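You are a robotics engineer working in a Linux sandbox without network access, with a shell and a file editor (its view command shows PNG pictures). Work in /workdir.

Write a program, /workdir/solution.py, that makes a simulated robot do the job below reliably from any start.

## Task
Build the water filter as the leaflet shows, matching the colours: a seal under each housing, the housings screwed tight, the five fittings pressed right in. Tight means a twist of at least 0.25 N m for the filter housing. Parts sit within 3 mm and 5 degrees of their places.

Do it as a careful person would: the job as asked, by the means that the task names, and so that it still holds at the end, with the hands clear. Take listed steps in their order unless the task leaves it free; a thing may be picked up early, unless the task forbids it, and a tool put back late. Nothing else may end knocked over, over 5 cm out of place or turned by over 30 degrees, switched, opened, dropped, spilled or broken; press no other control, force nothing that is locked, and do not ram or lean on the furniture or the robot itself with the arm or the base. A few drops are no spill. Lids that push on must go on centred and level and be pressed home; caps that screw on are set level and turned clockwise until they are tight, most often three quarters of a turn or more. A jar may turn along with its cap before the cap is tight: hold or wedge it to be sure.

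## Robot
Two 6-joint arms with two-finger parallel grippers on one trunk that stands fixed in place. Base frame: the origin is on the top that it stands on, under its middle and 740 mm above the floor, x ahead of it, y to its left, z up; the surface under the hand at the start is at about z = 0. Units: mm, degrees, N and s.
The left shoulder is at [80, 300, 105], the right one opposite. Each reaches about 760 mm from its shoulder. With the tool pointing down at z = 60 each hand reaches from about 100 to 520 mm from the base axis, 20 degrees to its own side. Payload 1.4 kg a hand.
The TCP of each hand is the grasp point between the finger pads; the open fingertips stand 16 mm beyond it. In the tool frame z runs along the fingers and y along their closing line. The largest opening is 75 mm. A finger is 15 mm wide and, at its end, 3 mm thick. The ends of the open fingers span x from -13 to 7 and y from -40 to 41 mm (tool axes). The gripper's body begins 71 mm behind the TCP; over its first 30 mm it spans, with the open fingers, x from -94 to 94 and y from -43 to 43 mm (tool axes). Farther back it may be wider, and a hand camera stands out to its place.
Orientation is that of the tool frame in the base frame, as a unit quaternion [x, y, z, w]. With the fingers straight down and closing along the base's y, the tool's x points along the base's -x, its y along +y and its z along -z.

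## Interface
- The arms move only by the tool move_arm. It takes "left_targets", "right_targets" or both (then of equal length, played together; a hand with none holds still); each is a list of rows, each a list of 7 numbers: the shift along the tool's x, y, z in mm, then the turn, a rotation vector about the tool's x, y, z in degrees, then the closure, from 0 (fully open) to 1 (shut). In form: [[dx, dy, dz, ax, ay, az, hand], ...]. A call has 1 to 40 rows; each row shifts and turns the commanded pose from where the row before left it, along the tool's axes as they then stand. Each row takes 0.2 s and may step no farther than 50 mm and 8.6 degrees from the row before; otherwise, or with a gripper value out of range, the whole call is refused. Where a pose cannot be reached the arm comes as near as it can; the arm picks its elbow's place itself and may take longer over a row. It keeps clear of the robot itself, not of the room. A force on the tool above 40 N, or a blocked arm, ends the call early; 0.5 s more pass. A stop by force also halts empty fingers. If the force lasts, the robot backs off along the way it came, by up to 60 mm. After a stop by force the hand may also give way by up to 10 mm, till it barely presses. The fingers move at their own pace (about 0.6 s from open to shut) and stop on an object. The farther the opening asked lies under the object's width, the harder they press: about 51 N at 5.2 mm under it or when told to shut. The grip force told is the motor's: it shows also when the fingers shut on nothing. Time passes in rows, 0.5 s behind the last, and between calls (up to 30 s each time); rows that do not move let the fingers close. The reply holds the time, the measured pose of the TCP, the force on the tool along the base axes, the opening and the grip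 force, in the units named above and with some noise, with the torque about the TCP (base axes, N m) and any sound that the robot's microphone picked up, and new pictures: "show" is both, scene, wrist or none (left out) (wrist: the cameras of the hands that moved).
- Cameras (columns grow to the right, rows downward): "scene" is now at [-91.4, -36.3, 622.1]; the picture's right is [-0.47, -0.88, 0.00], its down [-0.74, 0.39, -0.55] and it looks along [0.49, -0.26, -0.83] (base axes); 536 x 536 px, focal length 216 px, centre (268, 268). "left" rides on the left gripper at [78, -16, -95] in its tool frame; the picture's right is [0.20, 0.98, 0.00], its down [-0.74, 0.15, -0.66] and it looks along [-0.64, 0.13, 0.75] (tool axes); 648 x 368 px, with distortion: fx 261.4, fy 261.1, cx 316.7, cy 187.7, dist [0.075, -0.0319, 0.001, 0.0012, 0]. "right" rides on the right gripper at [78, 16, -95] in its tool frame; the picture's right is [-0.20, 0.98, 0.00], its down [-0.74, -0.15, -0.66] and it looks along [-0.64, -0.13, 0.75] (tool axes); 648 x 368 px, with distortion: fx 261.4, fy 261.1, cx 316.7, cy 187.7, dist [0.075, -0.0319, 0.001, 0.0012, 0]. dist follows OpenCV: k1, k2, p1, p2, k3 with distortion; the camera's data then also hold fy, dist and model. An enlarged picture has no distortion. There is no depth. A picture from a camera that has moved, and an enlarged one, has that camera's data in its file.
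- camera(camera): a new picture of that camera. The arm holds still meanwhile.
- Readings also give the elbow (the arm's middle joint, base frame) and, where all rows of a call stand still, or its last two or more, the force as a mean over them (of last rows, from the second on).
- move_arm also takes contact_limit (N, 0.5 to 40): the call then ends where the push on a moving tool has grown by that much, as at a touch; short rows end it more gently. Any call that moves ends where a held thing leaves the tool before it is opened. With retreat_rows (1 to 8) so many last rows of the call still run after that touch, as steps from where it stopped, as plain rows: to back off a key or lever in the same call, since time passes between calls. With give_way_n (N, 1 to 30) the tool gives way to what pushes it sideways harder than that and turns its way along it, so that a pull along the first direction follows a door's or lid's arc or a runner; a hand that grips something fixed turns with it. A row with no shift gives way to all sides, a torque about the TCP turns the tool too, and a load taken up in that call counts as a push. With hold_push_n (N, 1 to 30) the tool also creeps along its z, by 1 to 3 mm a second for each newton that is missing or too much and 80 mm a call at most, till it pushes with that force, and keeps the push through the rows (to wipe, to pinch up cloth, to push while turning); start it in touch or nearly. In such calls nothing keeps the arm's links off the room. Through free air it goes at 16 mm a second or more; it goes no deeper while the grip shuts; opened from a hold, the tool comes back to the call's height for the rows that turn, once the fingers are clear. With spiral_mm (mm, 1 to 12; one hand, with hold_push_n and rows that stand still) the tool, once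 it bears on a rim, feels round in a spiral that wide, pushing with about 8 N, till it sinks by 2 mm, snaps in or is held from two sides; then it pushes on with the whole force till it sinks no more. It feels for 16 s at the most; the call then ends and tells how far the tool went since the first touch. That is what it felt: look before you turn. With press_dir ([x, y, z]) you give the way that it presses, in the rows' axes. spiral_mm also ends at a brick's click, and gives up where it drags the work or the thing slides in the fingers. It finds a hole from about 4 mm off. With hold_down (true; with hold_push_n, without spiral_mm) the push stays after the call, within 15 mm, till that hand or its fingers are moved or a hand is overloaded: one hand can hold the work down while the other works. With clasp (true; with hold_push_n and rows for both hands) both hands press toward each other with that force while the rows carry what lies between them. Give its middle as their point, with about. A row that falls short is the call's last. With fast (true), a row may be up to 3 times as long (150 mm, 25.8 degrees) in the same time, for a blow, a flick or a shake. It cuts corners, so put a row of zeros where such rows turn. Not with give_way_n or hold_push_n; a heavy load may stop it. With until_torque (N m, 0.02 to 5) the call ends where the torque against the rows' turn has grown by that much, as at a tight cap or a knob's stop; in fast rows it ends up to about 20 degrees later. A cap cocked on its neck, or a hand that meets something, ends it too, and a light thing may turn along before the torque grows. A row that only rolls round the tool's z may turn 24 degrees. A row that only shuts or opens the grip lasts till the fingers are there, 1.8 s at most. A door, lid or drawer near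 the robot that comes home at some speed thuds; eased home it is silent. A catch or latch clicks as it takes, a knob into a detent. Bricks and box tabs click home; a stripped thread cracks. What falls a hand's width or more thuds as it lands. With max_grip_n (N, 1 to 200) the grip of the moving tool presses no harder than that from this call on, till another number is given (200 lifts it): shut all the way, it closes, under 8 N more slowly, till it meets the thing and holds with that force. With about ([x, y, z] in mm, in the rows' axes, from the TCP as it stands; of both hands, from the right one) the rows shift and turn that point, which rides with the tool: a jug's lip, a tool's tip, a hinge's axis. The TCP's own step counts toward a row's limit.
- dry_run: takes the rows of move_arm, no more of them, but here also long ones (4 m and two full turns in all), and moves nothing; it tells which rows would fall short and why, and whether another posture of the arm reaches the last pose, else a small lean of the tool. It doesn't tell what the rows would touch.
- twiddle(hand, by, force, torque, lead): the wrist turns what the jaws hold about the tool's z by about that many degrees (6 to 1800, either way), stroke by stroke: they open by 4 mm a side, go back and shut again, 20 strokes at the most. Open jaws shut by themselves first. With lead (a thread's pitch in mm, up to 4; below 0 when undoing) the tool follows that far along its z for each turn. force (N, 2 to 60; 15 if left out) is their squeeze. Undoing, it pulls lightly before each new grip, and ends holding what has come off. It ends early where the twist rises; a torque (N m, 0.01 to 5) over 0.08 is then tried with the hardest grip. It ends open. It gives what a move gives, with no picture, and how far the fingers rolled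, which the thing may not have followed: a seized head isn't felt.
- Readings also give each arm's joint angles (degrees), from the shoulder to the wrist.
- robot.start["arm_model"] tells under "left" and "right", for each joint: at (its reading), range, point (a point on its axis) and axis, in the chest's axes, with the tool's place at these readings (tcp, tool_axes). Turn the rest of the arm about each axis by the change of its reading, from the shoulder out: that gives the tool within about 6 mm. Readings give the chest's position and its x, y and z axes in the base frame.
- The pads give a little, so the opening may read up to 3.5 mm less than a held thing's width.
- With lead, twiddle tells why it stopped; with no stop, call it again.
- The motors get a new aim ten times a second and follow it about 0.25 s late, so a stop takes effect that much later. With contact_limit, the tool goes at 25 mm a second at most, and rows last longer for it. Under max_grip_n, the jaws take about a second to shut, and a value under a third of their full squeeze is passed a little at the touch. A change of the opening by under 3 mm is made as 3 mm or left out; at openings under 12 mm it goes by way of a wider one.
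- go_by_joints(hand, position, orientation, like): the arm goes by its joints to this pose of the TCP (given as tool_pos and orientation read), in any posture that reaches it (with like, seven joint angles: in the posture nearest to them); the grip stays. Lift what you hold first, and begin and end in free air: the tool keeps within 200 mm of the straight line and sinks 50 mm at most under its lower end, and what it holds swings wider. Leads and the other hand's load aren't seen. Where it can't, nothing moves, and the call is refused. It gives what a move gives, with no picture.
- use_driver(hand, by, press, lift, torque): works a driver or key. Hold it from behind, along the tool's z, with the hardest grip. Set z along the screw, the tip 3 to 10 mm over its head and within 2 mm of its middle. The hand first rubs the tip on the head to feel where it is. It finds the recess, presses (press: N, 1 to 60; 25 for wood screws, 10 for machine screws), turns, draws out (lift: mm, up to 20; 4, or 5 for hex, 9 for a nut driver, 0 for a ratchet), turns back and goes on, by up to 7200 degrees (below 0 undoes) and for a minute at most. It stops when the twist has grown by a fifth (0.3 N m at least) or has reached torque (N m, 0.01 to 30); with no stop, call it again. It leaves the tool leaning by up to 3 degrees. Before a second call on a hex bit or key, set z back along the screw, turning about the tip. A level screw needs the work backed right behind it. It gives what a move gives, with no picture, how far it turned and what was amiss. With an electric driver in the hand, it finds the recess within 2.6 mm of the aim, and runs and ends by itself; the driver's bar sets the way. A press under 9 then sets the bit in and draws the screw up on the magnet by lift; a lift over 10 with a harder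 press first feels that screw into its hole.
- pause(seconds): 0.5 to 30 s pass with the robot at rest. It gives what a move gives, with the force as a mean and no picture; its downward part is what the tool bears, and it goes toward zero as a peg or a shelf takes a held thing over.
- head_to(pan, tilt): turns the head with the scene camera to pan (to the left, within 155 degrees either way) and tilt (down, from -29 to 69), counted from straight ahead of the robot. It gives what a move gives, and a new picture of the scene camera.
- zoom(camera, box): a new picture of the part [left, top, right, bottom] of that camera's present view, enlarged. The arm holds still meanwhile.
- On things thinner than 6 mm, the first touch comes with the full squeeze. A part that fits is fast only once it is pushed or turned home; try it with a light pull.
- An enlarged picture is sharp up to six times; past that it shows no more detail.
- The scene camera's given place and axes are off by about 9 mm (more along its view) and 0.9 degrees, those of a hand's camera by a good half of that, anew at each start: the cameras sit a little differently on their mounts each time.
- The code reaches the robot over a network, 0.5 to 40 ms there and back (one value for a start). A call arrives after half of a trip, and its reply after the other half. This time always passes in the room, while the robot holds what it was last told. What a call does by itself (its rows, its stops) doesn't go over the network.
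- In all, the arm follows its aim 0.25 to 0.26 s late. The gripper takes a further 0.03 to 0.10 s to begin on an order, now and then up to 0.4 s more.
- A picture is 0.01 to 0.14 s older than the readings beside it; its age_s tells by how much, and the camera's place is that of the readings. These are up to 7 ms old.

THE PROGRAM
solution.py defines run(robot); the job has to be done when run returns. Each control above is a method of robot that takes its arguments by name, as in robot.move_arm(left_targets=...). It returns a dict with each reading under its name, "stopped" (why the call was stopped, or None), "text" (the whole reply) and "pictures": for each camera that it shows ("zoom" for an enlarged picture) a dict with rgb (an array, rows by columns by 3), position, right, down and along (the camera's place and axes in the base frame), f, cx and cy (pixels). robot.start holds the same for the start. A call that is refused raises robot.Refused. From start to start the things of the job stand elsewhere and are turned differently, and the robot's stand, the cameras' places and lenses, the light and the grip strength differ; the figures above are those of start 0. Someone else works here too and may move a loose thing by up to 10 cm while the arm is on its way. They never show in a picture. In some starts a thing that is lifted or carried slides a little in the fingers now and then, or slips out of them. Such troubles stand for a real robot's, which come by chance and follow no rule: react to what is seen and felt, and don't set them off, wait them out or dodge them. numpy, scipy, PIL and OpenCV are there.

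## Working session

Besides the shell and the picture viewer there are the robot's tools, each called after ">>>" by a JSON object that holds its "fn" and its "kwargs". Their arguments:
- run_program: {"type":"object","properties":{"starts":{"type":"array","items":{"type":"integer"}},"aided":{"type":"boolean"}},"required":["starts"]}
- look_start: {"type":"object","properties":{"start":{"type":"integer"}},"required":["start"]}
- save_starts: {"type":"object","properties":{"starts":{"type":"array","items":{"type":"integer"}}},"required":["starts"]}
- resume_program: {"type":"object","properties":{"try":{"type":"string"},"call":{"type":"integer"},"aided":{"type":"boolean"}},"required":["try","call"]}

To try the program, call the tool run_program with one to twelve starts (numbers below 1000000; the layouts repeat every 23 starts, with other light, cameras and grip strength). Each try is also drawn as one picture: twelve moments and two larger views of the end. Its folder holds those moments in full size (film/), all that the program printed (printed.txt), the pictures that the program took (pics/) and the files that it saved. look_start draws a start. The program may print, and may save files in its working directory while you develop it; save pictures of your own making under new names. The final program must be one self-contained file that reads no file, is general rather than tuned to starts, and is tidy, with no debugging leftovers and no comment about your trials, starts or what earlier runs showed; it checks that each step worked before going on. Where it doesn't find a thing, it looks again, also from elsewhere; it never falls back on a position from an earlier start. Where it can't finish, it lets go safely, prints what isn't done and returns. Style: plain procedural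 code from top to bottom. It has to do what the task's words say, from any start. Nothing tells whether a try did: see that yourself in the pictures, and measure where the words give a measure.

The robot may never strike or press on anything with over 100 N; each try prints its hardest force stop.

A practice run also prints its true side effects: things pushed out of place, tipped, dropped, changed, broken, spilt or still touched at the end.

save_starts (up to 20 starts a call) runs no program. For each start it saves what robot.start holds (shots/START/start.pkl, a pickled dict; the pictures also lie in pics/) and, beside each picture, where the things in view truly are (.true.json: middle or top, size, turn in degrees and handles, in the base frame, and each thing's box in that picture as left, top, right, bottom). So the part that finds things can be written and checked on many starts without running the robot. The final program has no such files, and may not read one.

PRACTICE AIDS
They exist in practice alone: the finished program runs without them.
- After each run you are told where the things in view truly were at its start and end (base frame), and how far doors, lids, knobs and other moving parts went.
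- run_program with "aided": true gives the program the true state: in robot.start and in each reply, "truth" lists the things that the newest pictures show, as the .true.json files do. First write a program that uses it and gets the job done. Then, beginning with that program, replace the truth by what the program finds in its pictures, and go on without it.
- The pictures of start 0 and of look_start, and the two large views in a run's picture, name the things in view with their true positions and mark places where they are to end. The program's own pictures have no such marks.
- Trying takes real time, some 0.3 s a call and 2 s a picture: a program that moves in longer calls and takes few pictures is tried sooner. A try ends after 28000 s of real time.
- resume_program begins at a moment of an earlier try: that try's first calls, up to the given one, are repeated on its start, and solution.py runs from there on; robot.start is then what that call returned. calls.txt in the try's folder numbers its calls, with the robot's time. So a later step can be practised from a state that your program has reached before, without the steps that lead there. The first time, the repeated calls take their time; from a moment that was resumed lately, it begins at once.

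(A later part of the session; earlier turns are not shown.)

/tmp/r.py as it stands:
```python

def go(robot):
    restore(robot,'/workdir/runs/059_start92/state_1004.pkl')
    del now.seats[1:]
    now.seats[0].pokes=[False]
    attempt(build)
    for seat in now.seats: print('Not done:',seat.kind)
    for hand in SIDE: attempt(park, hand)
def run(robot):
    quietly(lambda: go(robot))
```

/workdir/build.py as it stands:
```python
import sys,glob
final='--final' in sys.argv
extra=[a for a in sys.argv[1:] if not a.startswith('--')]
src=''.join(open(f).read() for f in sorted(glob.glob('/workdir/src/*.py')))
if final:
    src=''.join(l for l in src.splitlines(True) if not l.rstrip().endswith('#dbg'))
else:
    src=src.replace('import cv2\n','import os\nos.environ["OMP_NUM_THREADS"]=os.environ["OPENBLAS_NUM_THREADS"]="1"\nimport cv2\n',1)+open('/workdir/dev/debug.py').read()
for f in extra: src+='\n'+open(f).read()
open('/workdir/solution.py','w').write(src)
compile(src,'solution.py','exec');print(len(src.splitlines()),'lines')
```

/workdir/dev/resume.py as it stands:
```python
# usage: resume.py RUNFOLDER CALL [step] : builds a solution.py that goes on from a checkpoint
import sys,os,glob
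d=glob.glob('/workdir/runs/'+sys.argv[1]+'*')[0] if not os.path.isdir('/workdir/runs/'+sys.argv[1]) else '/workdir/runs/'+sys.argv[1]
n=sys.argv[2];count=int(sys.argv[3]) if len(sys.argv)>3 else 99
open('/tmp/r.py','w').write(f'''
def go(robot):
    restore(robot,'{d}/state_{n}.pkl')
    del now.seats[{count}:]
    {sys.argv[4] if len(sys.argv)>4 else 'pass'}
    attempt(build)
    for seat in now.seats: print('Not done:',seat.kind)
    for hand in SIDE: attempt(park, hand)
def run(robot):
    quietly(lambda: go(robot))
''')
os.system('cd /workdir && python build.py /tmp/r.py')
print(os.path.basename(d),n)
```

```bash
cd /workdir && cat runs/063_start92/trace.txt | cut -c1-200; grep -n "^==\|PLAN\|STROKE\|Setback" runs/059_start96/trace.txt | grep -A22 "done elbow" | head -40 | cut -c1-170;  grep -n "^==\|PLAN\|STROKE\|Setback" runs/059_start94/trace.txt | grep -A32 "mounted spout" | head -40 | cut -c1-170
```

```text
PRESS 1004 3.0 right poke [-0.  0. -1.] [ 0.  0. 55.]
  push 1012 16 True [-2.5 -0.9  3.7] [-0.9  0.7 14.4]
  measured 1016 0.56 base 0.43 [-0.   0.   1.4  0.1  0.3 60.2] True
== 1016 done knob cpu 7 t 2234
521:== 782 done elbow cpu 178 t 1702
522:PLAN 783 spout 9.4 right [ 143.  -382.6   35.2]   [ 0.3  0.  -1. ] [-14.5   0.   57.1] [-26.3   0.   -9.5]
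524:PLAN 787 spout 16.7 right [ 144.6 -381.9   33.4]   [ 0.3  0.  -0.9] [-9.9  0.  35.3] [  0   0 -53]
532:== 799 held spout cpu 193 t 1746
535:Setback: the spout has slid in the fingers
538:Setback: the spout has to be brought in anew
542:== 805 held spout cpu 197 t 1760
545:Setback: the spout has slid in the fingers
548:Setback: the spout has to be brought in anew
552:== 811 held spout cpu 202 t 1769
556:Setback: the spout has slid in the fingers
559:Setback: the spout has to be brought in anew
563:== 819 held spout cpu 204 t 1778
575:Setback: a place is out of reach
578:Setback: the spout has to be brought in anew
584:PLAN 845 spout 13.1 left [364.1 153.8  11. ]   [ 0.9  0.  -0.5] [-23.4   0.   26.5] [  0   0 -28]
590:== 853 held spout cpu 229 t 1866
605:== 876 mounted spout cpu 234 t 1911
611:STROKE 889 10.5 left [-0.6  0.  -0.8] [ 56.6   0.  125.5] [  0.  -68.1]
615:STROKE 903 9.0 right [-0.5  0.  -0.9] [96.7 -0.  97.4] [  0.  -79.5]
619:== 916 done spout cpu 243 t 2008
620:PLAN 917 knob 34.1 right [ 205.6 -416.7   15.3] relay odd [ 0.4 -0.9  0.3] [-29.9  26.9   7.7] [  0   0 -40]
624:Setback: the fingers missed the knob
--
682:== 1025 done elbow cpu 311 t 2264
685:== 1028 done spout cpu 314 t 2268
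566:== 859 mounted spout cpu 253 t 1923
568:STROKE 860 6.1 right [-0.3  0.  -0.9] [ 78.6  -0.  112.8] [  0.  -77.4]
571:STROKE 872 9.5 right [ 0.6  0.  -0.8] [-18.6  -0.   30.2] [  0.  -39.3]
574:STROKE 885 17.6 right [ 0.6  0.  -0.8] [-18.6  -0.   30.2] [ 0.  -9.7]
577:STROKE 896 17.9 right [ 0.6  0.  -0.8] [-18.6  -0.   30.2] [ 0.  -9.4]
580:STROKE 909 20.3 right [ 0.8  0.  -0.6] [-22.2  -0.   26.6] [ 0.  -8.4]
583:STROKE 921 20.1 right [ 0.8  0.  -0.6] [-22.2  -0.   26.6] [ 0.  -8.4]
585:STROKE 931 19.7 right [ 0.8  0.  -0.6] [-22.2  -0.   26.6] [ 0.  -8.4]
587:STROKE 941 19.7 right [ 0.8  0.  -0.6] [-22.2  -0.   26.6] [ 0.  -8.4]
590:STROKE 953 19.7 right [ 0.8  0.  -0.6] [-22.2  -0.   26.6] [ 0.  -8.4]
592:Setback: the spout does not point the right way
595:STROKE 965 24.7 right [ 1.   0.  -0.3] [-54.1   0.   17.5] [  0.  -16.9]
597:STROKE 976 10.5 right [ 0.6  0.  -0.8] [-18.6  -0.   30.2] [  0.  -18.1]
600:STROKE 989 3.7 right [-0.3  0.  -0.9] [ 11.    0.  137.4] [ 0.  -9.8]
602:== 999 done spout cpu 296 t 2340
603:PLAN 1000 knob 34.2 right [ 434.1 -600.6   11.9] relay odd [-0.9 -0.5  0.1] [25.4 13.2  7.7] [  0   0 -40]
605:PLAN 1005 knob 38.9 right [ 433.6 -608.6   11.7] relay odd [-0.9 -0.5  0.1] [22.  11.8  9.2] [  0   0 -40]
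613:PLAN 1021 knob 10.3 right [ 411.6 -411.1   11.7]   [-0.8  0.  -0.6] [21.4  0.  29. ] [  0   0 -33]
619:== 1029 held knob cpu 321 t 2410
627:== 1040 mounted knob cpu 324 t 2433
635:== 1056 done knob cpu 325 t 2462
638:== 1059 done elbow cpu 328 t 2467
641:== 1062 done spout cpu 330 t 2473
```

```bash
cd /workdir && sed -n 566,602p runs/059_start94/trace.txt | cut -c1-150; python dev/resume.py 059_start96 782 1
```

```text
== 859 mounted spout cpu 253 t 1923
  measured 860 0.70 base 0.74 [ -0.    0.   -0.8   0.1  -0.1 163.6] True
STROKE 860 6.1 right [-0.3  0.  -0.9] [ 78.6  -0.  112.8] [  0.  -77.4]
  measured 870 0.67 base 0.00 [-0.1  0.2 -0.6  0.6 -0.4 87.5] False
  measured 872 0.55 base 0.47 [-0.1  0.  -0.6  0.4 -0.  87.9] True
STROKE 872 9.5 right [ 0.6  0.  -0.8] [-18.6  -0.   30.2] [  0.  -39.3]
  measured 883 0.47 base 0.84 [-0.1  0.4  0.3  1.1 -0.2 47.9] False
  measured 885 0.61 base 0.71 [ 0.   0.1 -0.7  0.4 -0.2 57.9] True
STROKE 885 17.6 right [ 0.6  0.  -0.8] [-18.6  -0.   30.2] [ 0.  -9.7]
  measured 894 0.52 base 0.87 [-0.   0.5 -0.7  1.1 -0.9 59.5] False
  measured 896 0.58 base 0.85 [ 0.1  0.1 -2.2  0.  -0.4 56. ] True
STROKE 896 17.9 right [ 0.6  0.  -0.8] [-18.6  -0.   30.2] [ 0.  -9.4]
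  measured 907 0.61 base 0.84 [ 0.   0.3 -0.8  0.8 -0.7 50.5] False
  measured 909 0.56 base 0.78 [-0.2  0.3 -1.4  1.1  0.1 50.3] True
STROKE 909 20.3 right [ 0.8  0.  -0.6] [-22.2  -0.   26.6] [ 0.  -8.4]
  measured 919 0.57 base 0.83 [ 0.1  0.4  0.2  0.9 -0.9 50.2] True
  measured 921 0.54 base 0.69 [-0.   0.2 -0.6  0.7 -0.2 49.9] True
STROKE 921 20.1 right [ 0.8  0.  -0.6] [-22.2  -0.   26.6] [ 0.  -8.4]
  measured 931 0.64 base 0.84 [-0.   0.3  0.1  0.9 -0.5 50.1] True
STROKE 931 19.7 right [ 0.8  0.  -0.6] [-22.2  -0.   26.6] [ 0.  -8.4]
  measured 941 0.61 base 0.92 [ 0.   0.4  0.   0.9 -0.5 50.1] True
STROKE 941 19.7 right [ 0.8  0.  -0.6] [-22.2  -0.   26.6] [ 0.  -8.4]
  measured 951 0.44 base 0.81 [ 0.   0.1  0.1  0.  -0.4 82.7] False
  measured 953 0.64 base 0.78 [ 0.   0.2  0.1  0.5 -0.1 50.2] True
STROKE 953 19.7 right [ 0.8  0.  -0.6] [-22.2  -0.   26.6] [ 0.  -8.4]
  drift 954 [-0.8  2.5 -0.2  0.5 -0.6 -2.7]
Setback: the spout does not point the right way
   at 963 ['complete', 'align']
  measured 965 0.55 base 0.82 [ 0.2  0.1 -0.6  0.  -0.9 42. ] True
STROKE 965 24.7 right [ 1.   0.  -0.3] [-54.1   0.   17.5] [  0.  -16.9]
  measured 976 0.69 base 0.85 [-0.1  0.1  0.2  0.3 -0.  27. ] True
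STROKE 976 10.5 right [ 0.6  0.  -0.8] [-18.6  -0.   30.2] [  0.  -18.1]
  measured 987 0.59 base 0.79 [ 0.3 -0.2 -1.1 -0.4 -0.8  9.9] False
  measured 989 0.62 base 0.68 [ 0.1 -0.2 -1.8 -0.4 -0.2  9.7] True
STROKE 989 3.7 right [-0.3  0.  -0.9] [ 11.    0.  137.4] [ 0.  -9.8]
  measured 999 0.59 base 0.79 [ 0.3 -0.  -0.2 -0.1 -1.   1.4] True
== 999 done spout cpu 296 t 2340
2547 lines
059_start96 782
```

>>> {"fn": "resume_program", "kwargs": {"try": "059_start96", "call": 782}}

```text
start 96: the program ran to its end; ended at 1833 s after 53 calls; force stops 0; side effects: none; picture: runs/064_start96/film.png
truly, at the start (base frame, mm): filter base middle [284.0, -103.0, 27.0], turned 89.0 degrees; seal ring middle [418.0, -38.0, 19.0], turned 89.0 degrees; sediment cartridge middle [545.0, 181.0, 48.0], turned -142.0 degrees; seal ring middle [416.0, -125.0, 19.0], turned 89.0 degrees; carbon cartridge middle [499.0, -107.0, 48.0], turned 161.0 degrees; seal ring middle [415.0, -212.0, 19.0], turned 89.0 degrees; resin cartridge middle [150.0, -27.0, 48.0], turned -9.0 degrees; filter housing middle [148.0, 107.0, 28.0], turned 104.0 degrees; filter housing middle [328.0, 110.0, 28.0], turned -114.0 degrees; filter housing middle [445.0, 140.0, 28.0], turned -94.0 degrees; inlet elbow middle [505.0, -200.0, 8.0], turned 85.0 degrees; pressure gauge middle [431.0, -371.0, 19.0], turned -4.0 degrees; drain bung middle [424.0, -299.0, 11.0], turned 35.0 degrees; swan spout middle [133.0, -378.0, 75.0], turned -84.0 degrees; pilot nozzle middle [398.0, 300.0, 38.0], turned 90.0 degrees; flame probe middle [398.0, 258.0, 38.0], turned 90.0 degrees
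truly, at the end (base frame, mm): filter base middle [283.0, -103.0, 27.0], turned 89.0 degrees; sediment cartridge middle [251.0, -190.0, 78.0], turned 130.0 degrees; carbon cartridge middle [253.0, -102.0, 78.0], turned 53.0 degrees; resin cartridge middle [255.0, -16.0, 78.0], turned 34.0 degrees; filter housing middle [255.0, -15.0, 88.0], turned 168.0 degrees; filter housing middle [253.0, -102.0, 88.0], turned 150.0 degrees; filter housing middle [251.0, -189.0, 88.0], turned -150.0 degrees; pressure gauge middle [328.0, -158.0, 52.0], turned -14.0 degrees; tap knob middle [222.0, -411.0, 15.0], turned 2.0 degrees; swan spout middle [359.0, 4.0, 102.0], turned 89.0 degrees
 calls 835 cpu 27
```

```bash
cd /workdir && python build.py --final && python dev/names.py; cat src/a_geometry.py src/c_vision.py | grep -v '#dbg$'
```

```text
2432 lines
unused set()
"""Builds the water filter: seals, cartridges, housings and fittings, in the leaflet's order.

Units are mm, rad and N. A pose is a 4x4 matrix; most helpers also take stacks of them.
"""
from types import SimpleNamespace

import cv2
import numpy as np
from scipy.optimize import least_squares
from scipy.sparse.csgraph import dijkstra
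from scipy.spatial.transform import Rotation

DEG = np.pi / 180
UP = np.array([0., 0., 1.])
RNG = np.random.default_rng(0)
now = SimpleNamespace()  # the robot, its arms and what is known of the table


def require(condition, complaint):
    """Breaks off the present attempt unless the condition holds."""
    if not condition:
        raise RuntimeError(complaint)


def attempt(step, *args):
    """Carries out a step and tells whether it went through."""
    try:
        step(*args)
    except (RuntimeError, now.robot.Refused) as setback:
        print('Setback:', setback)
        return False
    return True


# ---------------------------------------------------------------- poses

def unit(v):
    return v / np.maximum(np.linalg.norm(v, axis=-1, keepdims=True), 1e-12)


def size(v):
    return np.linalg.norm(v, axis=-1)


def wrap(angle):
    return (angle + np.pi) % (2 * np.pi) - np.pi


def shift(x, y, z):
    x, y, z = np.broadcast_arrays(x, y, z)
    T = np.zeros(x.shape + (4, 4)) + np.eye(4)
    T[..., 0, 3], T[..., 1, 3], T[..., 2, 3] = x, y, z
    return T


def turn(axis, angle):
    angle = np.asarray(angle, float)
    i, j = (axis + 1) % 3, (axis + 2) % 3
    T = np.zeros(angle.shape + (4, 4)) + np.eye(4)
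    T[..., i, i] = T[..., j, j] = np.cos(angle)
    T[..., j, i] = np.sin(angle)
    T[..., i, j] = -T[..., j, i]
    return T


def inv(T):
    S = np.zeros_like(T) + np.eye(4)
    S[..., :3, :3] = np.swapaxes(T[..., :3, :3], -1, -2)
    S[..., :3, 3:] = -S[..., :3, :3] @ T[..., :3, 3:]
    return S


def apply(T, points):
    return np.asarray(points, float) @ T[:3, :3].T + T[:3, 3]


def twist(v):
    """The pose made of a shift v[:3] and a rotation vector v[3:]."""
    v = np.array(v, float)
    T = shift(v[..., 0], v[..., 1], v[..., 2])
    T[..., :3, :3] = Rotation.from_rotvec(v[..., 3:].reshape(-1, 3)).as_matrix().reshape(v.shape[:-1] + (3, 3))
    return T


def untwist(T):
    w = Rotation.from_matrix(T[..., :3, :3].reshape(-1, 3, 3)).as_rotvec().reshape(T.shape[:-2] + (3,))
    return np.concatenate([T[..., :3, 3], w], -1)


def levelled(T):
    """The nearest pose that stands flat on the table."""
    return shift(T[0, 3], T[1, 3], 0) @ turn(2, np.arctan2(T[1, 0], T[0, 0]))


def raised(T, height):
    return shift(0, 0, height) @ T


# ---------------------------------------------------------------- the arms

SIDE = {'right': 1, 'left': -1}
AXES = [2, 1, 1, 1, 2, 0]
LINKS = [shift(0, 0, 0), shift(20, 0, 105), shift(0, 0, 264), shift(245, 0, 60), shift(74, 0, 0), shift(0, 0, 0)]
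TOOL = shift(166.3, 0, -44) @ turn(1, 90 * DEG)
LOW = np.radians([-140, -88, -88, -88, -88, -118])
HIGH = np.radians([140, 118, 85, 88, 88, 118])
MASSES = [(1, 1.5, (0, 0, 130)), (2, 1., (120, 0, 50)), (3, .45, (50, 0, 30)), (4, .4, (20, 0, 0)), (5, .7, (80, 0, -20))]
PARK = np.radians([0, -30, -20, 50, 0, 0])


def frames(hand, q):
    """The frames of the six joints and of the tool."""
    T, out = shift(60, -300 * SIDE[hand], 0), []
    for i in range(6):
        T = T @ LINKS[i] @ turn(AXES[i], q[..., i])
        out.append(T)
    return out + [T @ TOOL]


def forward(hand, q):
    return frames(hand, q)[6]


def inverse(hand, T):
    """Joint angles for tool poses, and the room left to the nearest limit (below 0: out of reach)."""
    x, y, z = T[..., :3, 0], T[..., :3, 1], T[..., :3, 2]
    wrist = T[..., :3, 3] - 166.3 * z - 44 * x - [60, -300 * SIDE[hand], 105]
    q1 = np.arctan2(wrist[..., 1], wrist[..., 0])
    c, s = np.cos(q1), np.sin(q1)
    q5 = np.arcsin(np.clip(z[..., 1] * c - z[..., 0] * s, -1, 1))
    pitch = np.arctan2(-z[..., 2], z[..., 0] * c + z[..., 1] * s)
    radius = size(wrist[..., :2])
    out, high = radius - 20 - 74 * np.cos(pitch), wrist[..., 2] + 74 * np.sin(pitch)
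    span, fore = np.hypot(out, high), np.hypot(245, 60)
    at_shoulder = (264 ** 2 + span ** 2 - fore ** 2) / (2 * 264 * span)
    at_elbow = (264 ** 2 + fore ** 2 - span ** 2) / (2 * 264 * fore)
    q2 = np.arctan2(out, high) - np.arccos(np.clip(at_shoulder, -1, 1))
    q3 = np.pi / 2 - np.arccos(np.clip(at_elbow, -1, 1)) + np.arctan2(60, 245)
    top = np.stack([np.sin(pitch) * c, np.sin(pitch) * s, np.cos(pitch)], -1)
    q6 = np.arctan2((y * top).sum(-1), -(x * top).sum(-1))
    q = np.stack([q1, q2, q3, wrap(pitch - q2 - q3), q5, q6], -1)
    room = np.minimum(np.minimum(q - LOW, HIGH - q).min(-1), (radius - 50) / 300)
    return q, np.where(abs(at_shoulder) > 1, -1, np.minimum(room, 78 * DEG - abs(q5)))


def jacobian(hand, q, point):
    """How a point on the tool (m) and the tool's turn (rad) follow each joint; a row for each joint."""
    F = frames(hand, q)
    axes = np.stack([F[i][..., :3, AXES[i]] for i in range(6)], -2)
    arms = np.stack([point - F[i][..., :3, 3] for i in range(6)], -2)
    return np.concatenate([np.cross(axes, arms) / 1000, axes], -1)


def gravity_load(hand, q):
    """The torque of the arm's own weight on each joint, in N m."""
    F, load = frames(hand, q), np.zeros(q.shape)
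    for link, mass, centre in MASSES:
        load[..., :link + 1] -= 9.81 * mass * jacobian(hand, q, F[link][..., :3, :] @ (*centre, 1))[..., :link + 1, 2]
    return load


# ---------------------------------------------------------------- pictures

def camera_pose(raw):
    pose = shift(*raw['position'])
    pose[:3, :3] = Rotation.from_matrix(np.c_[raw['right'], raw['down'], raw['along']]).as_matrix()
    return pose


def table_tint(p, tint, earlier):
    """The table's colour in a picture, sought near that of the camera's earlier pictures; each adds its own, from where the table is."""
    def commonest(start):
        mode = start
        for _ in range(3):
            like = (size(some[:, :2] - mode[:2]) < .1) & (some[:, 2] > 4.1)
            mode = (3 * np.median(some[like], 0) + start) / 4 if like.mean() > .06 else mode
        return mode

    some = tint[::4, ::4].reshape(-1, 3)
    x, y, _ = on_plane(p, np.mgrid[:tint.shape[0]:4, :tint.shape[1]:4].reshape(2, -1).T[:, ::-1], 0).T
    there = some[(abs(x - 290) < 230) & (abs(y + 110) < 310) & (some[:, 2] > 4.1) & (some[:, 0] < -.05)]
    if len(there) > .05 * len(some):
        earlier.append(commonest(np.median(there[np.argsort(there[:, 0] - there[:, 1])[len(there) // 5:len(there) // 2]], 0)))
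    return commonest(np.median(earlier or [(-.28, .11, 4.7)], 0)).astype('f')


def picture(raw, camera):
    """An undistorted picture with a colour label for each pixel; 'busy' marks edges and 'known' what has been accounted for."""
    rgb, f, centre = raw['rgb'], raw['f'], np.array([raw['cx'], raw['cy']]) - .5
    if 'dist' in raw:
        lens, ideal = (np.array([[f, 0, centre[0]], [0, fy, centre[1]], [0, 0, 1]]) for fy in (raw['fy'], f))
        maps = cv2.initUndistortRectifyMap(lens, np.array(raw['dist'], float), None, ideal, rgb.shape[1::-1], cv2.CV_32FC1)
        rgb = cv2.remap(rgb, *maps, cv2.INTER_CUBIC, borderMode=cv2.BORDER_REPLICATE)
    image = cv2.GaussianBlur(rgb.astype('f'), (0, 0), .7)
    p = dict(image=image, f=f, centre=centre, pose=camera_pose(raw), screens=[])
    log = np.log(cv2.GaussianBlur(image, (0, 0), .7) + 4)
    tint = np.dstack([log[..., 0] - log[..., 1], log[..., 2] - log[..., 1], log.max(2)])
    u, v, light = cv2.split(tint - table_tint(p, tint, now.tints.setdefault(camera, [])))
    label, best = np.zeros(u.shape, np.uint8), np.full(u.shape, np.inf, 'f')
    for k, (u0, v0, dark, bright) in enumerate(TINTS.values()):
        miss = (u - u0) ** 2 + (v - v0) ** 2 + (light - np.clip(light, dark, bright)) ** 2
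        label[miss < best] = k
        best = np.minimum(best, miss)
    steep = np.sqrt((cv2.Sobel(image, -1, 1, 0) ** 2 + cv2.Sobel(image, -1, 0, 1) ** 2).sum(2)) / 8
    busy = cv2.GaussianBlur(np.clip((steep - 1.5 * np.median(steep)) / 3, 0, 1), (0, 0), 1)
    return dict(p, label=label, busy=busy, known=np.zeros_like(label), shadow=np.zeros_like(label))


def pixel(p, points):
    return points[..., :2] / np.maximum(points[..., 2:], 1) * p['f'] + p['centre']


def labels(p, uv, layer='label'):
    flat = uv.reshape(len(uv), -1, 2).astype('f')
    return cv2.remap(p[layer], flat, None, cv2.INTER_NEAREST).reshape(uv.shape[:-1])


def in_view(p, uv, border=4):
    return ((uv > border) & (uv < np.array(p['label'].shape[::-1]) - 1 - border)).all(-1)


def on_plane(p, uv, z):
    """Where the rays through the pixels uv come down to the height z."""
    ray = np.concatenate([(uv - p['centre']) / p['f'], np.ones(uv.shape[:-1] + (1,))], -1) @ p['pose'][:3, :3].T
    return p['pose'][:3, 3] + ray * (z - p['pose'][2, 3]) / np.minimum(ray[..., 2:], -1e-3)


def screen(p, faces):
    """Those of the faces, given in the camera's frame, that can hide something: their planes and boxes."""
    normal = np.cross(faces[:, 2] - faces[:, 0], faces[:, 3] - faces[:, 1])
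    level = (normal * faces[:, 0]).sum(1)
    front = (level < 0) & (faces[..., 2].max(1) > 1)
    faces, uv = faces[front], pixel(p, faces[front])
    sides = np.cross(faces, np.roll(faces, -1, 1))
    return np.concatenate([normal[front, None], sides], 1), level[front], uv.min(1), uv.max(1)


def hidden(p, points, screens):
    """Which points, given in the camera's frame, lie behind one of the screens."""
    behind, uv, nearer = np.zeros(len(points), bool), pixel(p, points), points - .4 * unit(points)
    for planes, level, low, high in screens:
        near = (low < uv.max(0, initial=0)).all(1) & (high > uv.min(0, initial=9999)).all(1)
        if near.any():
            reach = (planes[near].reshape(-1, 3) @ nearer.T).reshape(near.sum(), 5, -1)
            behind |= ((reach[:, 0] < level[near, None]) & (reach[:, 1:].max(1) <= 0)).any(0)
    return behind


def outline(m, T, p, count=220):
    """Points on the visible edges of mesh m at pose T in the camera's frame, with their outward normals."""
    facing = ((inv(T)[:3, 3] - m['faces'][:, 0]) * m['normal']).sum(1) > 0
    one, other = facing[m['one']], facing[m['other']]
    edge = np.nonzero((one != other) | (one & m['crease']))[0]
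    a, b = apply(T, m['start'][edge]), apply(T, m['end'][edge])
    along = pixel(p, b) - pixel(p, a)
    ends = np.r_[0, np.cumsum(size(along) * (a[:, 2] > 15) * (b[:, 2] > 15) * in_view(p, pixel(p, (a + b) / 2), -300))]
    step = np.clip(ends[-1] / count, 2.5, 9 if count > 100 else 99)
    marks = np.arange(step / 2, ends[-1], step)
    k = np.searchsorted(ends, marks) - 1
    edge, points = edge[k], a[k] + ((marks - ends[k]) / (ends[k + 1] - ends[k]))[:, None] * (b - a)[k]
    normal = unit(along[k])[:, ::-1] * [-1, 1] * np.where(one[edge], 1, -1)[:, None]
    own = ~hidden(p, points, [screen(p, apply(T, m['faces'][facing]))])
    seen = own & in_view(p, pixel(p, points)) & ~hidden(p, points, p['screens'] if count > 100 else [])
    edge = edge[seen]
    return dict(points=apply(inv(T), points[seen]), normal=normal[seen], rim=(one != other)[edge], step=step,
                colour=m['colour'][np.where(one, m['one'], m['other'])[edge]], share=seen.sum() / max(own.sum(), 1))


def likeness(p, colour, uv):
    """How well the pixels uv suit the colours; chrome is told by the many edges of what it mirrors."""
    return labels(p, uv, 'busy') if colour.min() == CHROME else MATCH[colour, labels(p, uv)]


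def find_edges(p, uv, c, reaches):
    """For each point of an outline: the offset to the likeliest edge across it, within about its reach, and how sure that is."""
    reach = np.quantile(reaches, .75)
    h, chrome = max(.5, reach / 14), c['colour'].min() == CHROME
    s = np.arange(-reach - 2 * h, reach + 2.1 * h, h)
    line = (uv[:, None] + c['normal'][:, None] * s[:, None]).astype('f')
    aside = (c['normal'][:, None, ::-1] * [1, -1]).astype('f')
    values = sum(cv2.remap(p['image'], line + k * aside, None, cv2.INTER_LINEAR, borderMode=cv2.BORDER_REPLICATE) for k in (-1, 0, 1))
    slope = size(values[:, 2:] - values[:, :-2]) / (6 * h)
    depth = c['normal'][:, None] * (4 if chrome else max(2, reach / 5))
    inside, outside = (likeness(p, c['colour'][:, None], line[:, 2:-2] + k * depth) for k in (-1, 1))
    if chrome:
        fit = (.3 + inside) * (1.3 - outside) / np.sqrt(np.maximum(slope[:, 1:-1], 12))
        inside = (.6 + .4 * inside) * (1 - .3 * outside)
    else:
        fit = (.12 + .88 * inside) * (1 - .4 * outside * c['rim'][:, None])
    peak = (slope[:, 1:-1] >= slope[:, :-2]) & (slope[:, 1:-1] > slope[:, 2:])
    best = (np.sqrt(slope[:, 1:-1]) * peak * fit * np.exp(-(s[2:-2] / reaches[:, None]) ** 2)).argmax(1)
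    row = np.arange(len(best))
    before, at, after = (slope[row, best + k] for k in range(3))
    offset = s[best + 2] + h * np.clip(.5 * (before - after) / np.minimum(before - 2 * at + after, -1e-6), -1, 1)
    return offset, np.clip((at - 1.2) / 4, 0, 1) * peak[row, best] * (.2 + .8 * inside[row, best])


def belief(T, centre, spread, spins=False):
    """Information on a thing's own twist, from spreads (mm, degrees) along the axes that T is given in."""
    R = T[:3, :3]
    A = np.block([[R, R @ np.cross(np.eye(3), centre).T], [np.zeros((3, 3)), R]])
    A[:, 5] *= not spins
    A /= (np.array(spread) * [1, 1, 1, DEG, DEG, DEG])[:, None]
    return A.T @ A


def track(m, T, p, reaches, prior=np.zeros((6, 6)), believed=None):
    """Fits mesh m to the picture's edges, from pose T in the camera's frame; reaches are search widths in mm.

    Returns the pose, the share of the outline that was found, and the information on the pose.
    """
    believed, score, info = T if believed is None else believed, 0., np.zeros((6, 6))
    for reach in reaches:
        c = outline(m, T, p)
        if len(c['points']) < 12:
            return T, 0., np.zeros((6, 6))
        points, normal = c['points'], c['normal']
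        at = apply(T, points)
        scale = p['f'] / at[:, 2]
        offset, sure = find_edges(p, pixel(p, at), c, np.maximum(reach * scale, 2))
        target = (pixel(p, at) * normal).sum(1) + offset
        slack = np.maximum(.7, max(m['rough'], reach / 4) * scale)
        for _ in range(4):
            at = apply(T, points)
            miss = target - (pixel(p, at) * normal).sum(1)
            pull = np.c_[normal, -(normal * at[:, :2]).sum(1) / at[:, 2]] * p['f'] / at[:, 2:] @ T[:3, :3]
            J = np.c_[pull, np.cross(points, pull)]
            weight = sure / (1 + (miss / slack) ** 2) ** 2
            JW = J.T * weight * min(1, c['step'] / 4) / (1 + (.3 * scale) ** 2)
            info = JW @ J
            damping = np.diag([.02] * 3 + [100] * 3)
            T = T @ twist(np.linalg.solve(info + prior + damping, JW @ miss - prior @ untwist(inv(believed) @ T)))
        score = np.average(sure * np.exp(-(miss / slack / 1.5) ** 2), weights=1 + c['rim'])
    return T, score * min(1, .4 + .6 * c['share'] / m['enough']), info


def settle(kind, T, p, reaches, spread=(50, 50, .5, 1, 1, 90)):
    """Fits a thing that rests near the pose T; poses are in the base frame."""
    m, view = SHAPES[kind], inv(p['pose'])
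    T, score, _ = track(m, view @ T, p, reaches, belief(T, m['centre'], spread, m['round']))
    return score, p['pose'] @ T


def best_first(fits):
    return sorted(fits, key=lambda fit: -fit[0])


def agreement(p, kind, T):
    """How much of a thing at the pose T the picture would show, and which share of that has the thing's colour."""
    m, S = SHAPES[kind], inv(p['pose']) @ T
    points = apply(S, m['faces'].mean(1))
    uv = pixel(p, points)[None]
    facing = m['area'] * np.maximum(-(unit(points) * (m['normal'] @ S[:3, :3].T)).sum(1), 0)
    shown = facing * (in_view(p, uv) & (labels(p, uv, 'shadow') == 0))[0] * (points[:, 2] > 30) * ~hidden(p, points, p['screens'])
    return shown.sum() / facing.sum(), likeness(p, m['colour'], uv)[0] @ shown / max(shown.sum(), 1)


def patches(m, key, p, near, within):
    """Groups of pixels where a thing's anchor may be, going by its colour."""
    mask = (p['busy'] > .6 if key == CHROME else (MATCH[key] == 1)[p['label']]) > p['known']
    mask = cv2.morphologyEx(mask.astype(np.uint8), cv2.MORPH_OPEN, np.ones((8, 8) if key == CHROME else (3, 3), np.uint8))
    _, groups, stats, middles = cv2.connectedComponentsWithStats(mask)
    spots = on_plane(p, middles, m['anchor'][2] / 2)
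    scales = p['f'] / np.maximum(apply(inv(p['pose']), spots)[:, 2], 30)
    areas = stats[1:, 4] / scales[1:] ** 2
    for k in np.nonzero((areas > m['least']) & (areas < 30 * m['reach'] ** 2))[0] + 1:
        v, u = np.nonzero(groups[stats[k, 1]:, stats[k, 0]:][:stats[k, 3], :stats[k, 2]] == k)
        area = np.zeros(stats[k, 3:1:-1], np.uint8)
        cv2.fillConvexPoly(area, cv2.convexHull(np.c_[u, v].astype(np.int32)), 1)
        step = max(1, int(m['grain'] * scales[k] * .8))
        uv = np.argwhere(area[::step, ::step])[:, ::-1] * step + stats[k, :2]
        uv = uv[size(on_plane(p, uv, m['anchor'][2] / 2)[:, :2] - near[:2]) < within + m['anchor'][2] / 2]
        for piece in np.array_split(uv, 1 + len(uv) // 800)[:4]:
            if len(piece):
                yield piece


def coarse_fits(m, p, uv, rest):
    """For each way that a thing in this rest may be turned: where among the pixels uv its anchor suits best, and how well."""
    view, spots = inv(p['pose']), on_plane(p, uv, apply(rest, m['anchor'])[2])
    steps = 1 if m['round'] and abs(rest[2, 2]) > .99 else int(np.clip(m['reach'] * 3 / m['grain'], 18, 72))
    middle, fits = spots.mean(0), []
    moves = ((spots - middle) @ view[:3, :3].T)[:, None]
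    for yaw in np.arange(steps) * 2 * np.pi / steps:
        T = turn(2, yaw) @ rest
        T = shift(*middle - apply(T, m['anchor'])) @ T
        c = outline(m, view @ T, p, 70)
        if c['rim'].sum() > 10:
            at = (apply(view @ T, c['points']) + moves).astype('f')
            edge, depth = pixel(p, at), c['normal'] * m['grain'] * .7 * p['f'] / at[0, 0, 2]
            inside, outside = (likeness(p, c['colour'], edge + k * depth) for k in (-1, 1))
            fit = np.maximum(inside * (1 - .7 * outside * c['rim']), .4 * labels(p, edge - depth, 'known')).mean(1)
            fits.append((fit.max(), shift(*spots[fit.argmax()] - middle) @ T))
    return best_first(fits)


def detect(kind, p, near, within, rests, tries=8, play=(.5, .5)):
    """Likely poses of a thing in a picture, with their scores, the best first; play is that of its height and its tilt."""
    m, found, tried = SHAPES[kind], [], []
    guesses = [(fit + .12 * (rank == 0), T) for key in m['keys'] for uv in patches(m, key, p, near, within) for rest in rests
               for rank, (fit, T) in enumerate(coarse_fits(m, p, uv, rest)) if fit > .25]
    for _, T in best_first(guesses):
        close = [S for S in tried if size(apply(S, m['centre']) - apply(T, m['centre'])) < m['reach'] * .6]
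        if len(tried) < tries and len(close) < 3 + len(rests) and all(size(untwist(inv(S) @ T)[3:]) > 25 * DEG for S in close):
            tried.append(T)
            found.append(settle(kind, T, p, m['grain'] * np.array([2.2, 1.5, 1, .6, .3]), (50, 50, *play, play[1], 90)))
    return best_first(found)
```

```bash
cd /workdir && cat src/g_survey.py src/h_calibrate.py | grep -v '#dbg$'; cat build.py
```

```text
# ---------------------------------------------------------------- surveying the table

WANTED = {'rack': 1, 'board': 1, 'seal': 3, 'yellow': 1, 'orange': 1, 'housing': 3, 'black': 1,
          'knob': 1, 'bung': 1, 'elbow': 1, 'gauge': 1, 'spout': 1}
SURE, CLEAR = .52, .58  # the scores at which a thing counts as found, and as found again
END_FOR_END = shift(0, 0, 106) @ turn(0, np.pi)
DECK_FACES = block((-135, -68, 0), (135, 68, DECK - 1), 'white')[0]


def things_of(*kinds):
    return [thing for thing in now.things if thing.kind in kinds]


def missing():
    return [kind for kind, count in WANTED.items() if len(things_of(kind)) < count]


def middle(thing):
    return apply(thing.pose, SHAPES[thing.kind]['centre'])


def account_for(p, kind, T):
    """Enters a thing into a picture, as something that is explained and that hides what lies behind it."""
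    faces = apply(inv(p['pose']) @ T, SHAPES[kind]['faces'])
    p['screens'].append(screen(p, faces))
    if kind == 'base':
        p['screens'].append(screen(p, apply(inv(p['pose']) @ T, DECK_FACES)))
    if kind not in ('rack', 'board'):
        for uv in pixel(p, faces[faces[..., 2].min(1) > 15]):
            cv2.fillConvexPoly(p['known'], np.round(uv).astype(np.int32), 1)


def mask_robot(p):
    """Marks where the robot is in a scene picture, and its black and white parts as explained."""
    for hand, arm in now.arms.items():
        centres, radii = body_balls(hand, arm.q, hand_balls(hand, 75))
        cover(p, centres, radii + 3, p['shadow'])
    cover_solids(p, FIXTURES, 3, p['shadow'])
    p['known'] |= p['shadow'] * np.isin(p['label'], (COLOURS.index('black'), COLOURS.index('white')))


def cell_at(point):
    return tuple(np.clip((point - CELLS[0, 0])[:2] // CELL, 0, np.array(CELLS.shape[:2]) - 1).astype(int))


def plausible(kind, T, but=None):
    """Whether a thing can lie like this: in the room, on something and inside nothing."""
    dots, centre = apply(T, SHAPES[kind]['dots']), apply(T, SHAPES[kind]['centre'])
    others = [thing for thing in now.things if thing is not but and thing.pose is not None]
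    solids = FIXTURES + solids_of('base', now.base) + [solid for it in others for solid in solids_of(it.kind, it.pose)]
    gap = np.min([distance(solid, dots) for solid in solids], 0)
    return (0 < centre[0] < 720 and now.wall < centre[1] < 420 and all(field[cell_at(centre)] > 0 for _, _, field in now.fields[:1])
            and np.median(gap) > 0 and min(dots[:, 2].min(), gap.min()) < 6 and (kind != 'board' or (gap < -2).mean() < .05)
            and all(size(centre - middle(it)) > 45 for it in others if it.kind == kind))


def propped(kind, T):
    """Whether a thing at this pose has something to lean on, and is not sunk in the base."""
    others = [thing for thing in now.things if thing.pose is not None and (thing.seat or thing.kind != kind)]
    base, points = solids_of('base', now.base), apply(T, SHAPES[kind]['fine'])
    solids = FIXTURES + base + [solid for it in others for solid in solids_of(it.kind, it.pose)]
    return gaps(points, np.zeros(len(points)), solids).min() < 10 and min(distance(solid, points).min() for solid in base) > -5


def coverage(p, kind, T):
    """Which share a thing at this pose covers of the patches of its colour that it touches."""
    inside, faces = np.zeros_like(p['label']), apply(inv(p['pose']) @ T, SHAPES[kind]['faces'])
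    for uv in pixel(p, faces[~hidden(p, faces.mean(1), p['screens'])]):
        cv2.fillConvexPoly(inside, np.round(uv).astype(np.int32), 1)
    _, groups = cv2.connectedComponents(np.uint8((p['label'] == SHAPES[kind]['keys'][0]) > p['known']))
    touched = np.isin(groups, groups[inside > 0]) & (groups > 0)
    return cv2.dilate(inside, disc(2))[touched].sum() / max(touched.sum(), 1)


def grounded(kind, T, p, floor):
    """Fits a leaning thing again, from where along the line of sight it would touch the floor; a glimpse counts for less."""
    ray = apply(T, SHAPES[kind]['centre']) - p['pose'][:3, 3]
    T = shift(*ray * (floor - apply(T, SHAPES[kind]['corners'])[:, 2].min()) / min(ray[2], -20)) @ T
    score, T = settle(kind, T, p, [4, 2.5, 1.5, 1], (50, 50, 3, 10, 10, 90))
    return score * min(agreement(p, kind, T)[0] / .5, 1) * (coverage(p, kind, T) if kind == 'seal' else 1), T


def dial_bonus(p, kind, T):
    """What the face of a gauge at this pose adds to its score; its thin, dark rim hardly shows."""
    return kind == 'gauge' and .4 * max(unit(apply(inv(T), p['pose'][:3, 3]))[2], 0) * (agreement(p, kind, T)[1] - .5)


def hung_seals(p, neck):
    """Fits of a seal that hangs askew on the neck at this pose, with their scores."""
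    guesses = neck @ turn(2, np.arange(0, 360, 45) * DEG) @ shift(3, 0, DECK + 11) @ turn(1, 18 * DEG)
    fits = [settle('seal', T, p, [6, 4, 2.5, 1.5, 1], (5, 5, 3, 8, 8, 90)) for T in guesses]
    return [(score * min(agreement(p, 'seal', T)[0] / .5, 1), T) for score, T in fits if T[2, 2] < np.cos(11 * DEG)]


def candidates(kind, p, near, within):
    """Likely poses of a thing with their scores: for one height of what it lies on after the other, and then leaning."""
    m, tries = SHAPES[kind], 7 + 5 * WANTED[kind]
    if kind == 'spout':
        for rack in things_of('rack'):
            score, T = settle('rack', rack.pose, dict(p, screens=p['screens'][:1]), [10, 6, 4, 2, 1], (20, 20, 2, .5, .5, 9))
            hole = (T if score > .4 else rack.pose) @ shift(*RACK_HOLES[0][:2], 8)
            fits = [settle(kind, hole @ turn(2, yaw * DEG) @ turn(0, 3 * DEG), p, [6, 4, 2.5, 1.5], (.5, .5, .3, .5, .5, 8))
                    for yaw in range(0, 360, 15)]
            yield [(1.1 * score, T) for score, T in fits]
        near, within = next(((spot, 250) for what, spot, radius in now.hints[::-1] if what == kind and radius > 50), (near, 0))
    for floor in {'seal': (16, 0, DECK), 'rack': (0,), 'board': (0,)}.get(kind, (0, 27)):
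        found = detect(kind, p, near, within, raised(m['rests'], floor), tries, (1, 1) if floor < 20 else (5, 5))
        found += [settle(kind, T @ turn(2, np.pi), p, [5, 3, 2]) for _, T in found[:kind == 'rack']]
        for seat in now.seats:
            if kind == seat.kind == 'seal' and floor == DECK:
                found += hung_seals(p, now.base @ NECKS[seat.colour])
        yield [(score + dial_bonus(p, kind, T), T) for score, T in found]
    for floor in (0, DECK) if m['grips'] and now.seats else ():
        found = detect(kind, p, near, within, raised(m['leans'], floor), tries, (6, 15))
        found = [grounded(kind, T, p, floor) for score, T in found if score > .25]
        yield [(score - .04, T) for score, T in found if propped(kind, T)]


def check_ends(p, thing):
    """Turns a housing's pose end for end if the picture shows that its mouth was taken for its bottom; the bottom is plain."""
    camera = apply(inv(thing.pose), p['pose'][:3, 3])
    spots = np.mgrid[-21:22, -21:22, :1].reshape(3, -1).T
    spots = spots[size(spots) < 21] + 106 * UP * (camera[2] > 53)
    points = apply(inv(p['pose']) @ thing.pose, spots)
    uv = pixel(p, points)
    shown = in_view(p, uv) & ~hidden(p, points, p['screens']) & (labels(p, uv[None], 'shadow')[0] == 0)
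    if shown.mean() > .6 and abs(camera[2] - 53) - 53 > .35 * size(points[0]):
        u, v = np.round(uv[shown]).astype(int).T
        shades, ramp = np.log(p['image'][v, u] + 4), np.c_[spots[shown, :2], np.ones(len(u))]
        rough = np.sqrt((size(shades - ramp @ np.linalg.lstsq(ramp, shades, rcond=None)[0]) ** 2).mean())
        if not .14 < rough < .26:
            thing.doubtful = False
            if (rough < .2) != (camera[2] > 53):
                thing.pose = thing.pose @ END_FOR_END


def add_thing(p, kind, T):
    """Notes a thing that the picture shows; one that has dropped into a free seat is left there to be checked."""
    thing = SimpleNamespace(kind=kind, pose=T, seat=None, doubtful=kind == 'housing', error=0, relays=0, trouble=dict.fromkeys(SIDE, 0))
    now.things.append(thing)
    if kind == 'housing':
        check_ends(p, thing)
    account_for(p, kind, T)
    for seat in now.seats:
        off = inv(now.base @ seat.pose) @ thing.pose
        if seat.kind == kind and not seat.thing and size(off[:3, 3] * [1, 1, .4]) < 7 and off[2, 2] > .95:
            thing.seat, thing.doubtful, seat.thing, seat.hand = seat, False, thing, hands()[0]


def find_things(p, near, within):
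    """Adds the missing things that the picture shows, and notes where it shows something like them.

    The longer a lost thing is sought, the less is asked of a sighting; more is asked where there was clutter from the start.
    """
    for kind in missing():
        for fits in candidates(kind, p, near, within):
            for score, T in best_first(fits):
                if kind in missing() and score > .3 and plausible(kind, T):
                    centre = apply(T, SHAPES[kind]['centre'])
                    cluttered = bool(now.seats) and now.fields[1][2][cell_at(centre)] < 9
                    if score > SURE + .2 * cluttered - .04 * min(len(now.failures), 4) * (kind != 'spout'):
                        add_thing(p, kind, T)
                    else:
                        now.hints.append((kind, centre, 25))
            if kind not in missing():
                break


def disc(radius):
    return cv2.getStructuringElement(cv2.MORPH_ELLIPSE, (2 * radius + 1, 2 * radius + 1))


def map_room(p):
    """Maps the wall on the right, the leaflets and the low clutter, and notes what the robot hides."""
    def seen_at(mask, z):
        uv = pixel(p, apply(inv(p['pose']), CELLS + [0, 0, z]))
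        return labels(dict(mask=mask.astype(np.uint8)), uv, 'mask')

    def field(cells):
        return cv2.distanceTransform(1 - cells.astype(np.uint8), cv2.DIST_L2, 5).clip(0, 999) * CELL

    explained = p['shadow']
    cover_solids(p, solids_of('base', now.base), 9, explained)
    for thing in now.things:
        if not thing.seat:
            cover_solids(p, solids_of(thing.kind, thing.pose), 14 if thing.kind in SOCKETS else 9, explained)
    table = np.isin(p['label'], (COLOURS.index('table'), COLOURS.index('clear')))
    white = cv2.morphologyEx(seen_at((p['label'] == COLOURS.index('white')) > explained, 0), cv2.MORPH_OPEN, disc(1))
    _, groups, stats, _ = cv2.connectedComponentsWithStats(cv2.morphologyEx(white, cv2.MORPH_CLOSE, disc(2)))
    tall = (groups > 0) & (stats[groups, 4] * CELL ** 2 > 3e4) & (CELLS[..., 0] > 150)
    free = cv2.morphologyEx(seen_at(table, 0), cv2.MORPH_OPEN, disc(2))
    _, groups, stats, _ = cv2.connectedComponentsWithStats(free)
    rows = ((groups > 0) & (stats[groups, 4] * CELL ** 2 > 1e4))[(CELLS[:, 0, 0] > 150) & (CELLS[:, 0, 0] < 650)]
    now.wall = np.quantile(CELLS[0, rows.argmax(1), 1], .25)
    sheets = cv2.morphologyEx(np.uint8(tall & (CELLS[..., 1] > now.wall + 40)), cv2.MORPH_CLOSE, disc(10))
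    count, groups = cv2.connectedComponents(sheets)
    tall = CELLS[..., 0] > 740
    for i, j in (np.nonzero(groups == k) for k in range(1, count)):
        tall[i.min():, max(j[(i + .7 * j).argmin()] - 1, 0):j[(i - .7 * j).argmin()] + 2] = True
    other = ~table > explained
    low = seen_at(other, 0) & (field(tall | sheets) > 12) & (CELLS[..., 1] > now.wall + 20) & (CELLS[..., 0] > 100)
    low = cv2.morphologyEx(np.uint8(low), cv2.MORPH_OPEN, disc(1))
    other = cv2.morphologyEx(np.uint8(~table), cv2.MORPH_CLOSE, disc(int(p['f'] / 90)))
    now.fields = [(450, .6, field(tall))]
    for top in (25, 50, 85):
        now.fields.append((top, 0, field(low)))
        low = low & seen_at(other, top) & seen_at(other, top - 12)
    now.unseen = seen_at(explained, 10)


def mosaic():
    """The table as the scene camera sees it, put together from pictures enlarged four times."""
    raw = order('camera', camera='scene')['pictures']['scene']
    whole, side = picture(raw, 'scene'), len(raw['rgb'])
    corners = [(20, 330, 0), (20, -680, 0), (680, 420, 0), (680, -680, 0), (560, 0, 130), (300, 420, 0)]
    uv = pixel(whole, apply(inv(whole['pose']), corners))
    counts = np.minimum(np.ceil(np.ptp(uv, axis=0) / (side // 4) - .15), 4).astype(int)
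    left, top = np.clip((uv.min(0) + uv.max(0) - counts * (side // 4)) / 2, 0, side - counts * (side // 4)).astype(int).tolist()
    rgb = np.zeros((counts[1] * side, counts[0] * side, 3), np.uint8)
    for i, j in np.ndindex(*counts):
        u, v = left + i * (side // 4), top + j * (side // 4)
        tile = order('zoom', camera='scene', box=[u, v, u + side // 4, v + side // 4])['pictures']['zoom']['rgb']
        gain = raw['rgb'][v:v + side // 4, u:u + side // 4].mean((0, 1)) / tile.mean((0, 1))
        rgb[j * side:(j + 1) * side, i * side:(i + 1) * side] = np.clip(cv2.resize(tile, (side, side)) * gain, 0, 255)
    return picture(dict(raw, rgb=rgb, f=raw['f'] * 4, cx=(raw['cx'] - left) * 4, cy=(raw['cy'] - top) * 4), 'scene')


def survey():
    """Raises the arms out of the view, finds the base and the things round it and maps the room."""
    for hand in SIDE:
        resync(hand)
        drive(hand, [PARK])
    for pan, tilt in ((-15, 56), (-30, 50), (0, 62)):
        order('head_to', pan=pan, tilt=tilt)
        scene = mosaic()
        found = detect('base', scene, np.array([280, -150]), 500, SHAPES['base']['rests'], play=(6, 6))
        if found and found[0][0] > SURE:
            now.base = levelled(found[0][1])
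            scene['pose'] = now.base @ inv(found[0][1]) @ scene['pose']
            mask_robot(scene)
            account_for(scene, 'base', now.base)
            find_things(scene, now.base[:3, 3], 520)
            map_room(scene)
            now.scene = scene
            return
    require(False, 'the filter base is not to be seen')


# ---------------------------------------------------------------- finding out where the hands truly are

def sight_base(p, unsure):
    """The base's pose in a hand picture, in the camera's frame, with its score and information."""
    m, view = WHOLE_BASE, inv(p['pose'])
    spread = np.array([3, 3, 3, .6, .6, .6]) * unsure
    T, score, info = track(m, view @ now.base, p, [8, 5, 3, 2, 1.2], belief(now.base, m['centre'], spread))
    if score < .5:
        guesses = [S for _, S in detect('base', p, apply(now.base, m['anchor']), 130, m['rests'], play=(8, 8))[:1]]
        for S in guesses + [now.base @ turn(2, a) @ shift(13, 0, 0) @ turn(2, -a) for a in np.arange(7) * 2 * np.pi / 7]:
            again = track(m, view @ S, p, [9, 5, 3, 2, 1.2], belief(S, m['centre'], spread * [9, 9, 1, 1, 1, 9]))
            if again[1] > score + .05:
                T, score, info = again
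    return T, score, info


def sight_rack(p, T):
    """The same for the rack, which is thought to stand at the pose T."""
    m = SHAPES['rack']
    fits = [track(m, inv(p['pose']) @ S, p, [12, 8, 5, 3, 2, 1], belief(S, m['centre'], (15, 15, 6, 1, 1, 4)))
            for S in T @ shift(*np.mgrid[-8:9:16, -8:9:16, -6:1:6].reshape(3, -1))]
    return max(fits, key=lambda fit: fit[1])


def fit_arms(sightings, marks):
    """Fits the models of both arms, and the poses of the landmarks, to all sightings of these; gives the poses."""
    spread = np.r_[MODEL_SPREAD, MODEL_SPREAD, [12, 12, .5, .001, .001, 1.2 * DEG] * len(marks)]

    def placed(v):
        return marks @ twist(v[..., 48:].reshape(v.shape[:-1] + (-1, 6)))

    def misses(x):
        v, out = x * spread, [x]
        for k, hand in enumerate(SIDE):
            if sightings[hand]:
                mark, read, way, seen, weight = (np.array(column) for column in zip(*sightings[hand]))
                model = MODEL + v[..., None, 24 * k:24 * k + 24]
                camera = forward(hand, read + misreading(hand, read, way, model)) @ now.arms[hand].told_eye @ twist(model[..., 18:])
                miss = untwist(inv(camera @ seen) @ placed(v)[..., mark, :, :])
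                out.append((weight @ miss[..., None]).reshape(x.shape[:-1] + (-1,)))
        return np.concatenate(out, -1)

    fit = least_squares(misses, 0 * spread, lambda x: (misses(x + 1e-4 * np.eye(len(x))) - misses(x)).T / 1e-4,
                        loss='soft_l1', f_scale=2, max_nfev=25)
    v = fit.x * spread
    for k, (hand, arm) in enumerate(now.arms.items()):
        arm.model = MODEL + v[24 * k:24 * k + 24]
        arm.eye = arm.told_eye @ twist(arm.model[18:])
        arm.q = arm.read + misreading(hand, arm.read, arm.went, arm.model)
        arm.tool = forward(hand, arm.q)
    return [levelled(T) for T in placed(v)]


def tour(hand, spot, ranges):
    """Postures that differ as much as can be and show a spot, from the first of the ranges (distance, gap) that has enough."""
    choice = np.zeros((0, 6))
    for far, gap in ranges:
        if len(choice) < 40:
            choice = np.r_[choice, viewpoints(hand, spot, far - 110, far, 50 * DEG, gap)]
    visited = [np.median(choice, 0) if len(choice) else PARK]
    for k in range(min(12, len(choice))):
        apart = np.min([size((choice - q) * [3, 1.5, 1.5, 1, 1, .7]) for q in visited], 0)
        visited.append(choice[(apart - .25 * size(choice - now.arms[hand].q)).argmax() if k else apart.argmin()])
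        yield visited[-1]


def calibrate():
    """Looks at the base and the rack from many postures of each arm; what the scene camera placed follows the base's correction."""
    racks, sightings = things_of('rack'), {hand: [] for hand in SIDE}
    marks = found = np.array([now.base] + [levelled(rack.pose) for rack in racks])
    tours = [(8, ((270, 60), (380, 60), (270, 45), (380, 45), (520, 60), (270, 30))), (12, ((270, 60), (270, 40)))]
    for hand, arm in now.arms.items():
        seen = sightings[hand]
        for mark, (enough, ranges) in enumerate(tours[:len(marks)]):
            for q in tour(hand, apply(found[mark], (0, 0, 35)), ranges):
                if len(seen) < enough and len(seen) >= 4 * mark and attempt(travel, hand, q):
                    p = look(hand)
                    T, score, info = sight_rack(p, found[mark]) if mark else sight_base(p, 6 if len(seen) < 3 else 2)
                    if score > .5 + .1 * mark:
                        doubt = 2 * np.linalg.inv(info + 1e-6 * np.eye(6)) + np.diag([.5] * 3 + [.1 * DEG] * 3) ** 2
                        seen.append((mark, arm.read, arm.went, T, np.linalg.cholesky(np.linalg.inv(doubt)).T))
                        found = fit_arms(sightings, marks)
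                        now.base = found[0]
        arm.usable = len(seen) >= 4
    correction = now.base @ inv(marks[0])
    now.scene['pose'] = correction @ now.scene['pose']
    for thing in now.things:
        thing.pose = correction @ thing.pose
    map_room(now.scene)
    if any(sighting[0] for seen in sightings.values() for sighting in seen):
        racks[0].pose = found[1]
import sys,glob
final='--final' in sys.argv
extra=[a for a in sys.argv[1:] if not a.startswith('--')]
src=''.join(open(f).read() for f in sorted(glob.glob('/workdir/src/*.py')))
if final:
    src=''.join(l for l in src.splitlines(True) if not l.rstrip().endswith('#dbg'))
else:
    src=src.replace('import cv2\n','import os\nos.environ["OMP_NUM_THREADS"]=os.environ["OPENBLAS_NUM_THREADS"]="1"\nimport cv2\n',1)+open('/workdir/dev/debug.py').read()
for f in extra: src+='\n'+open(f).read()
open('/workdir/solution.py','w').write(src)
compile(src,'solution.py','exec');print(len(src.splitlines()),'lines')
```

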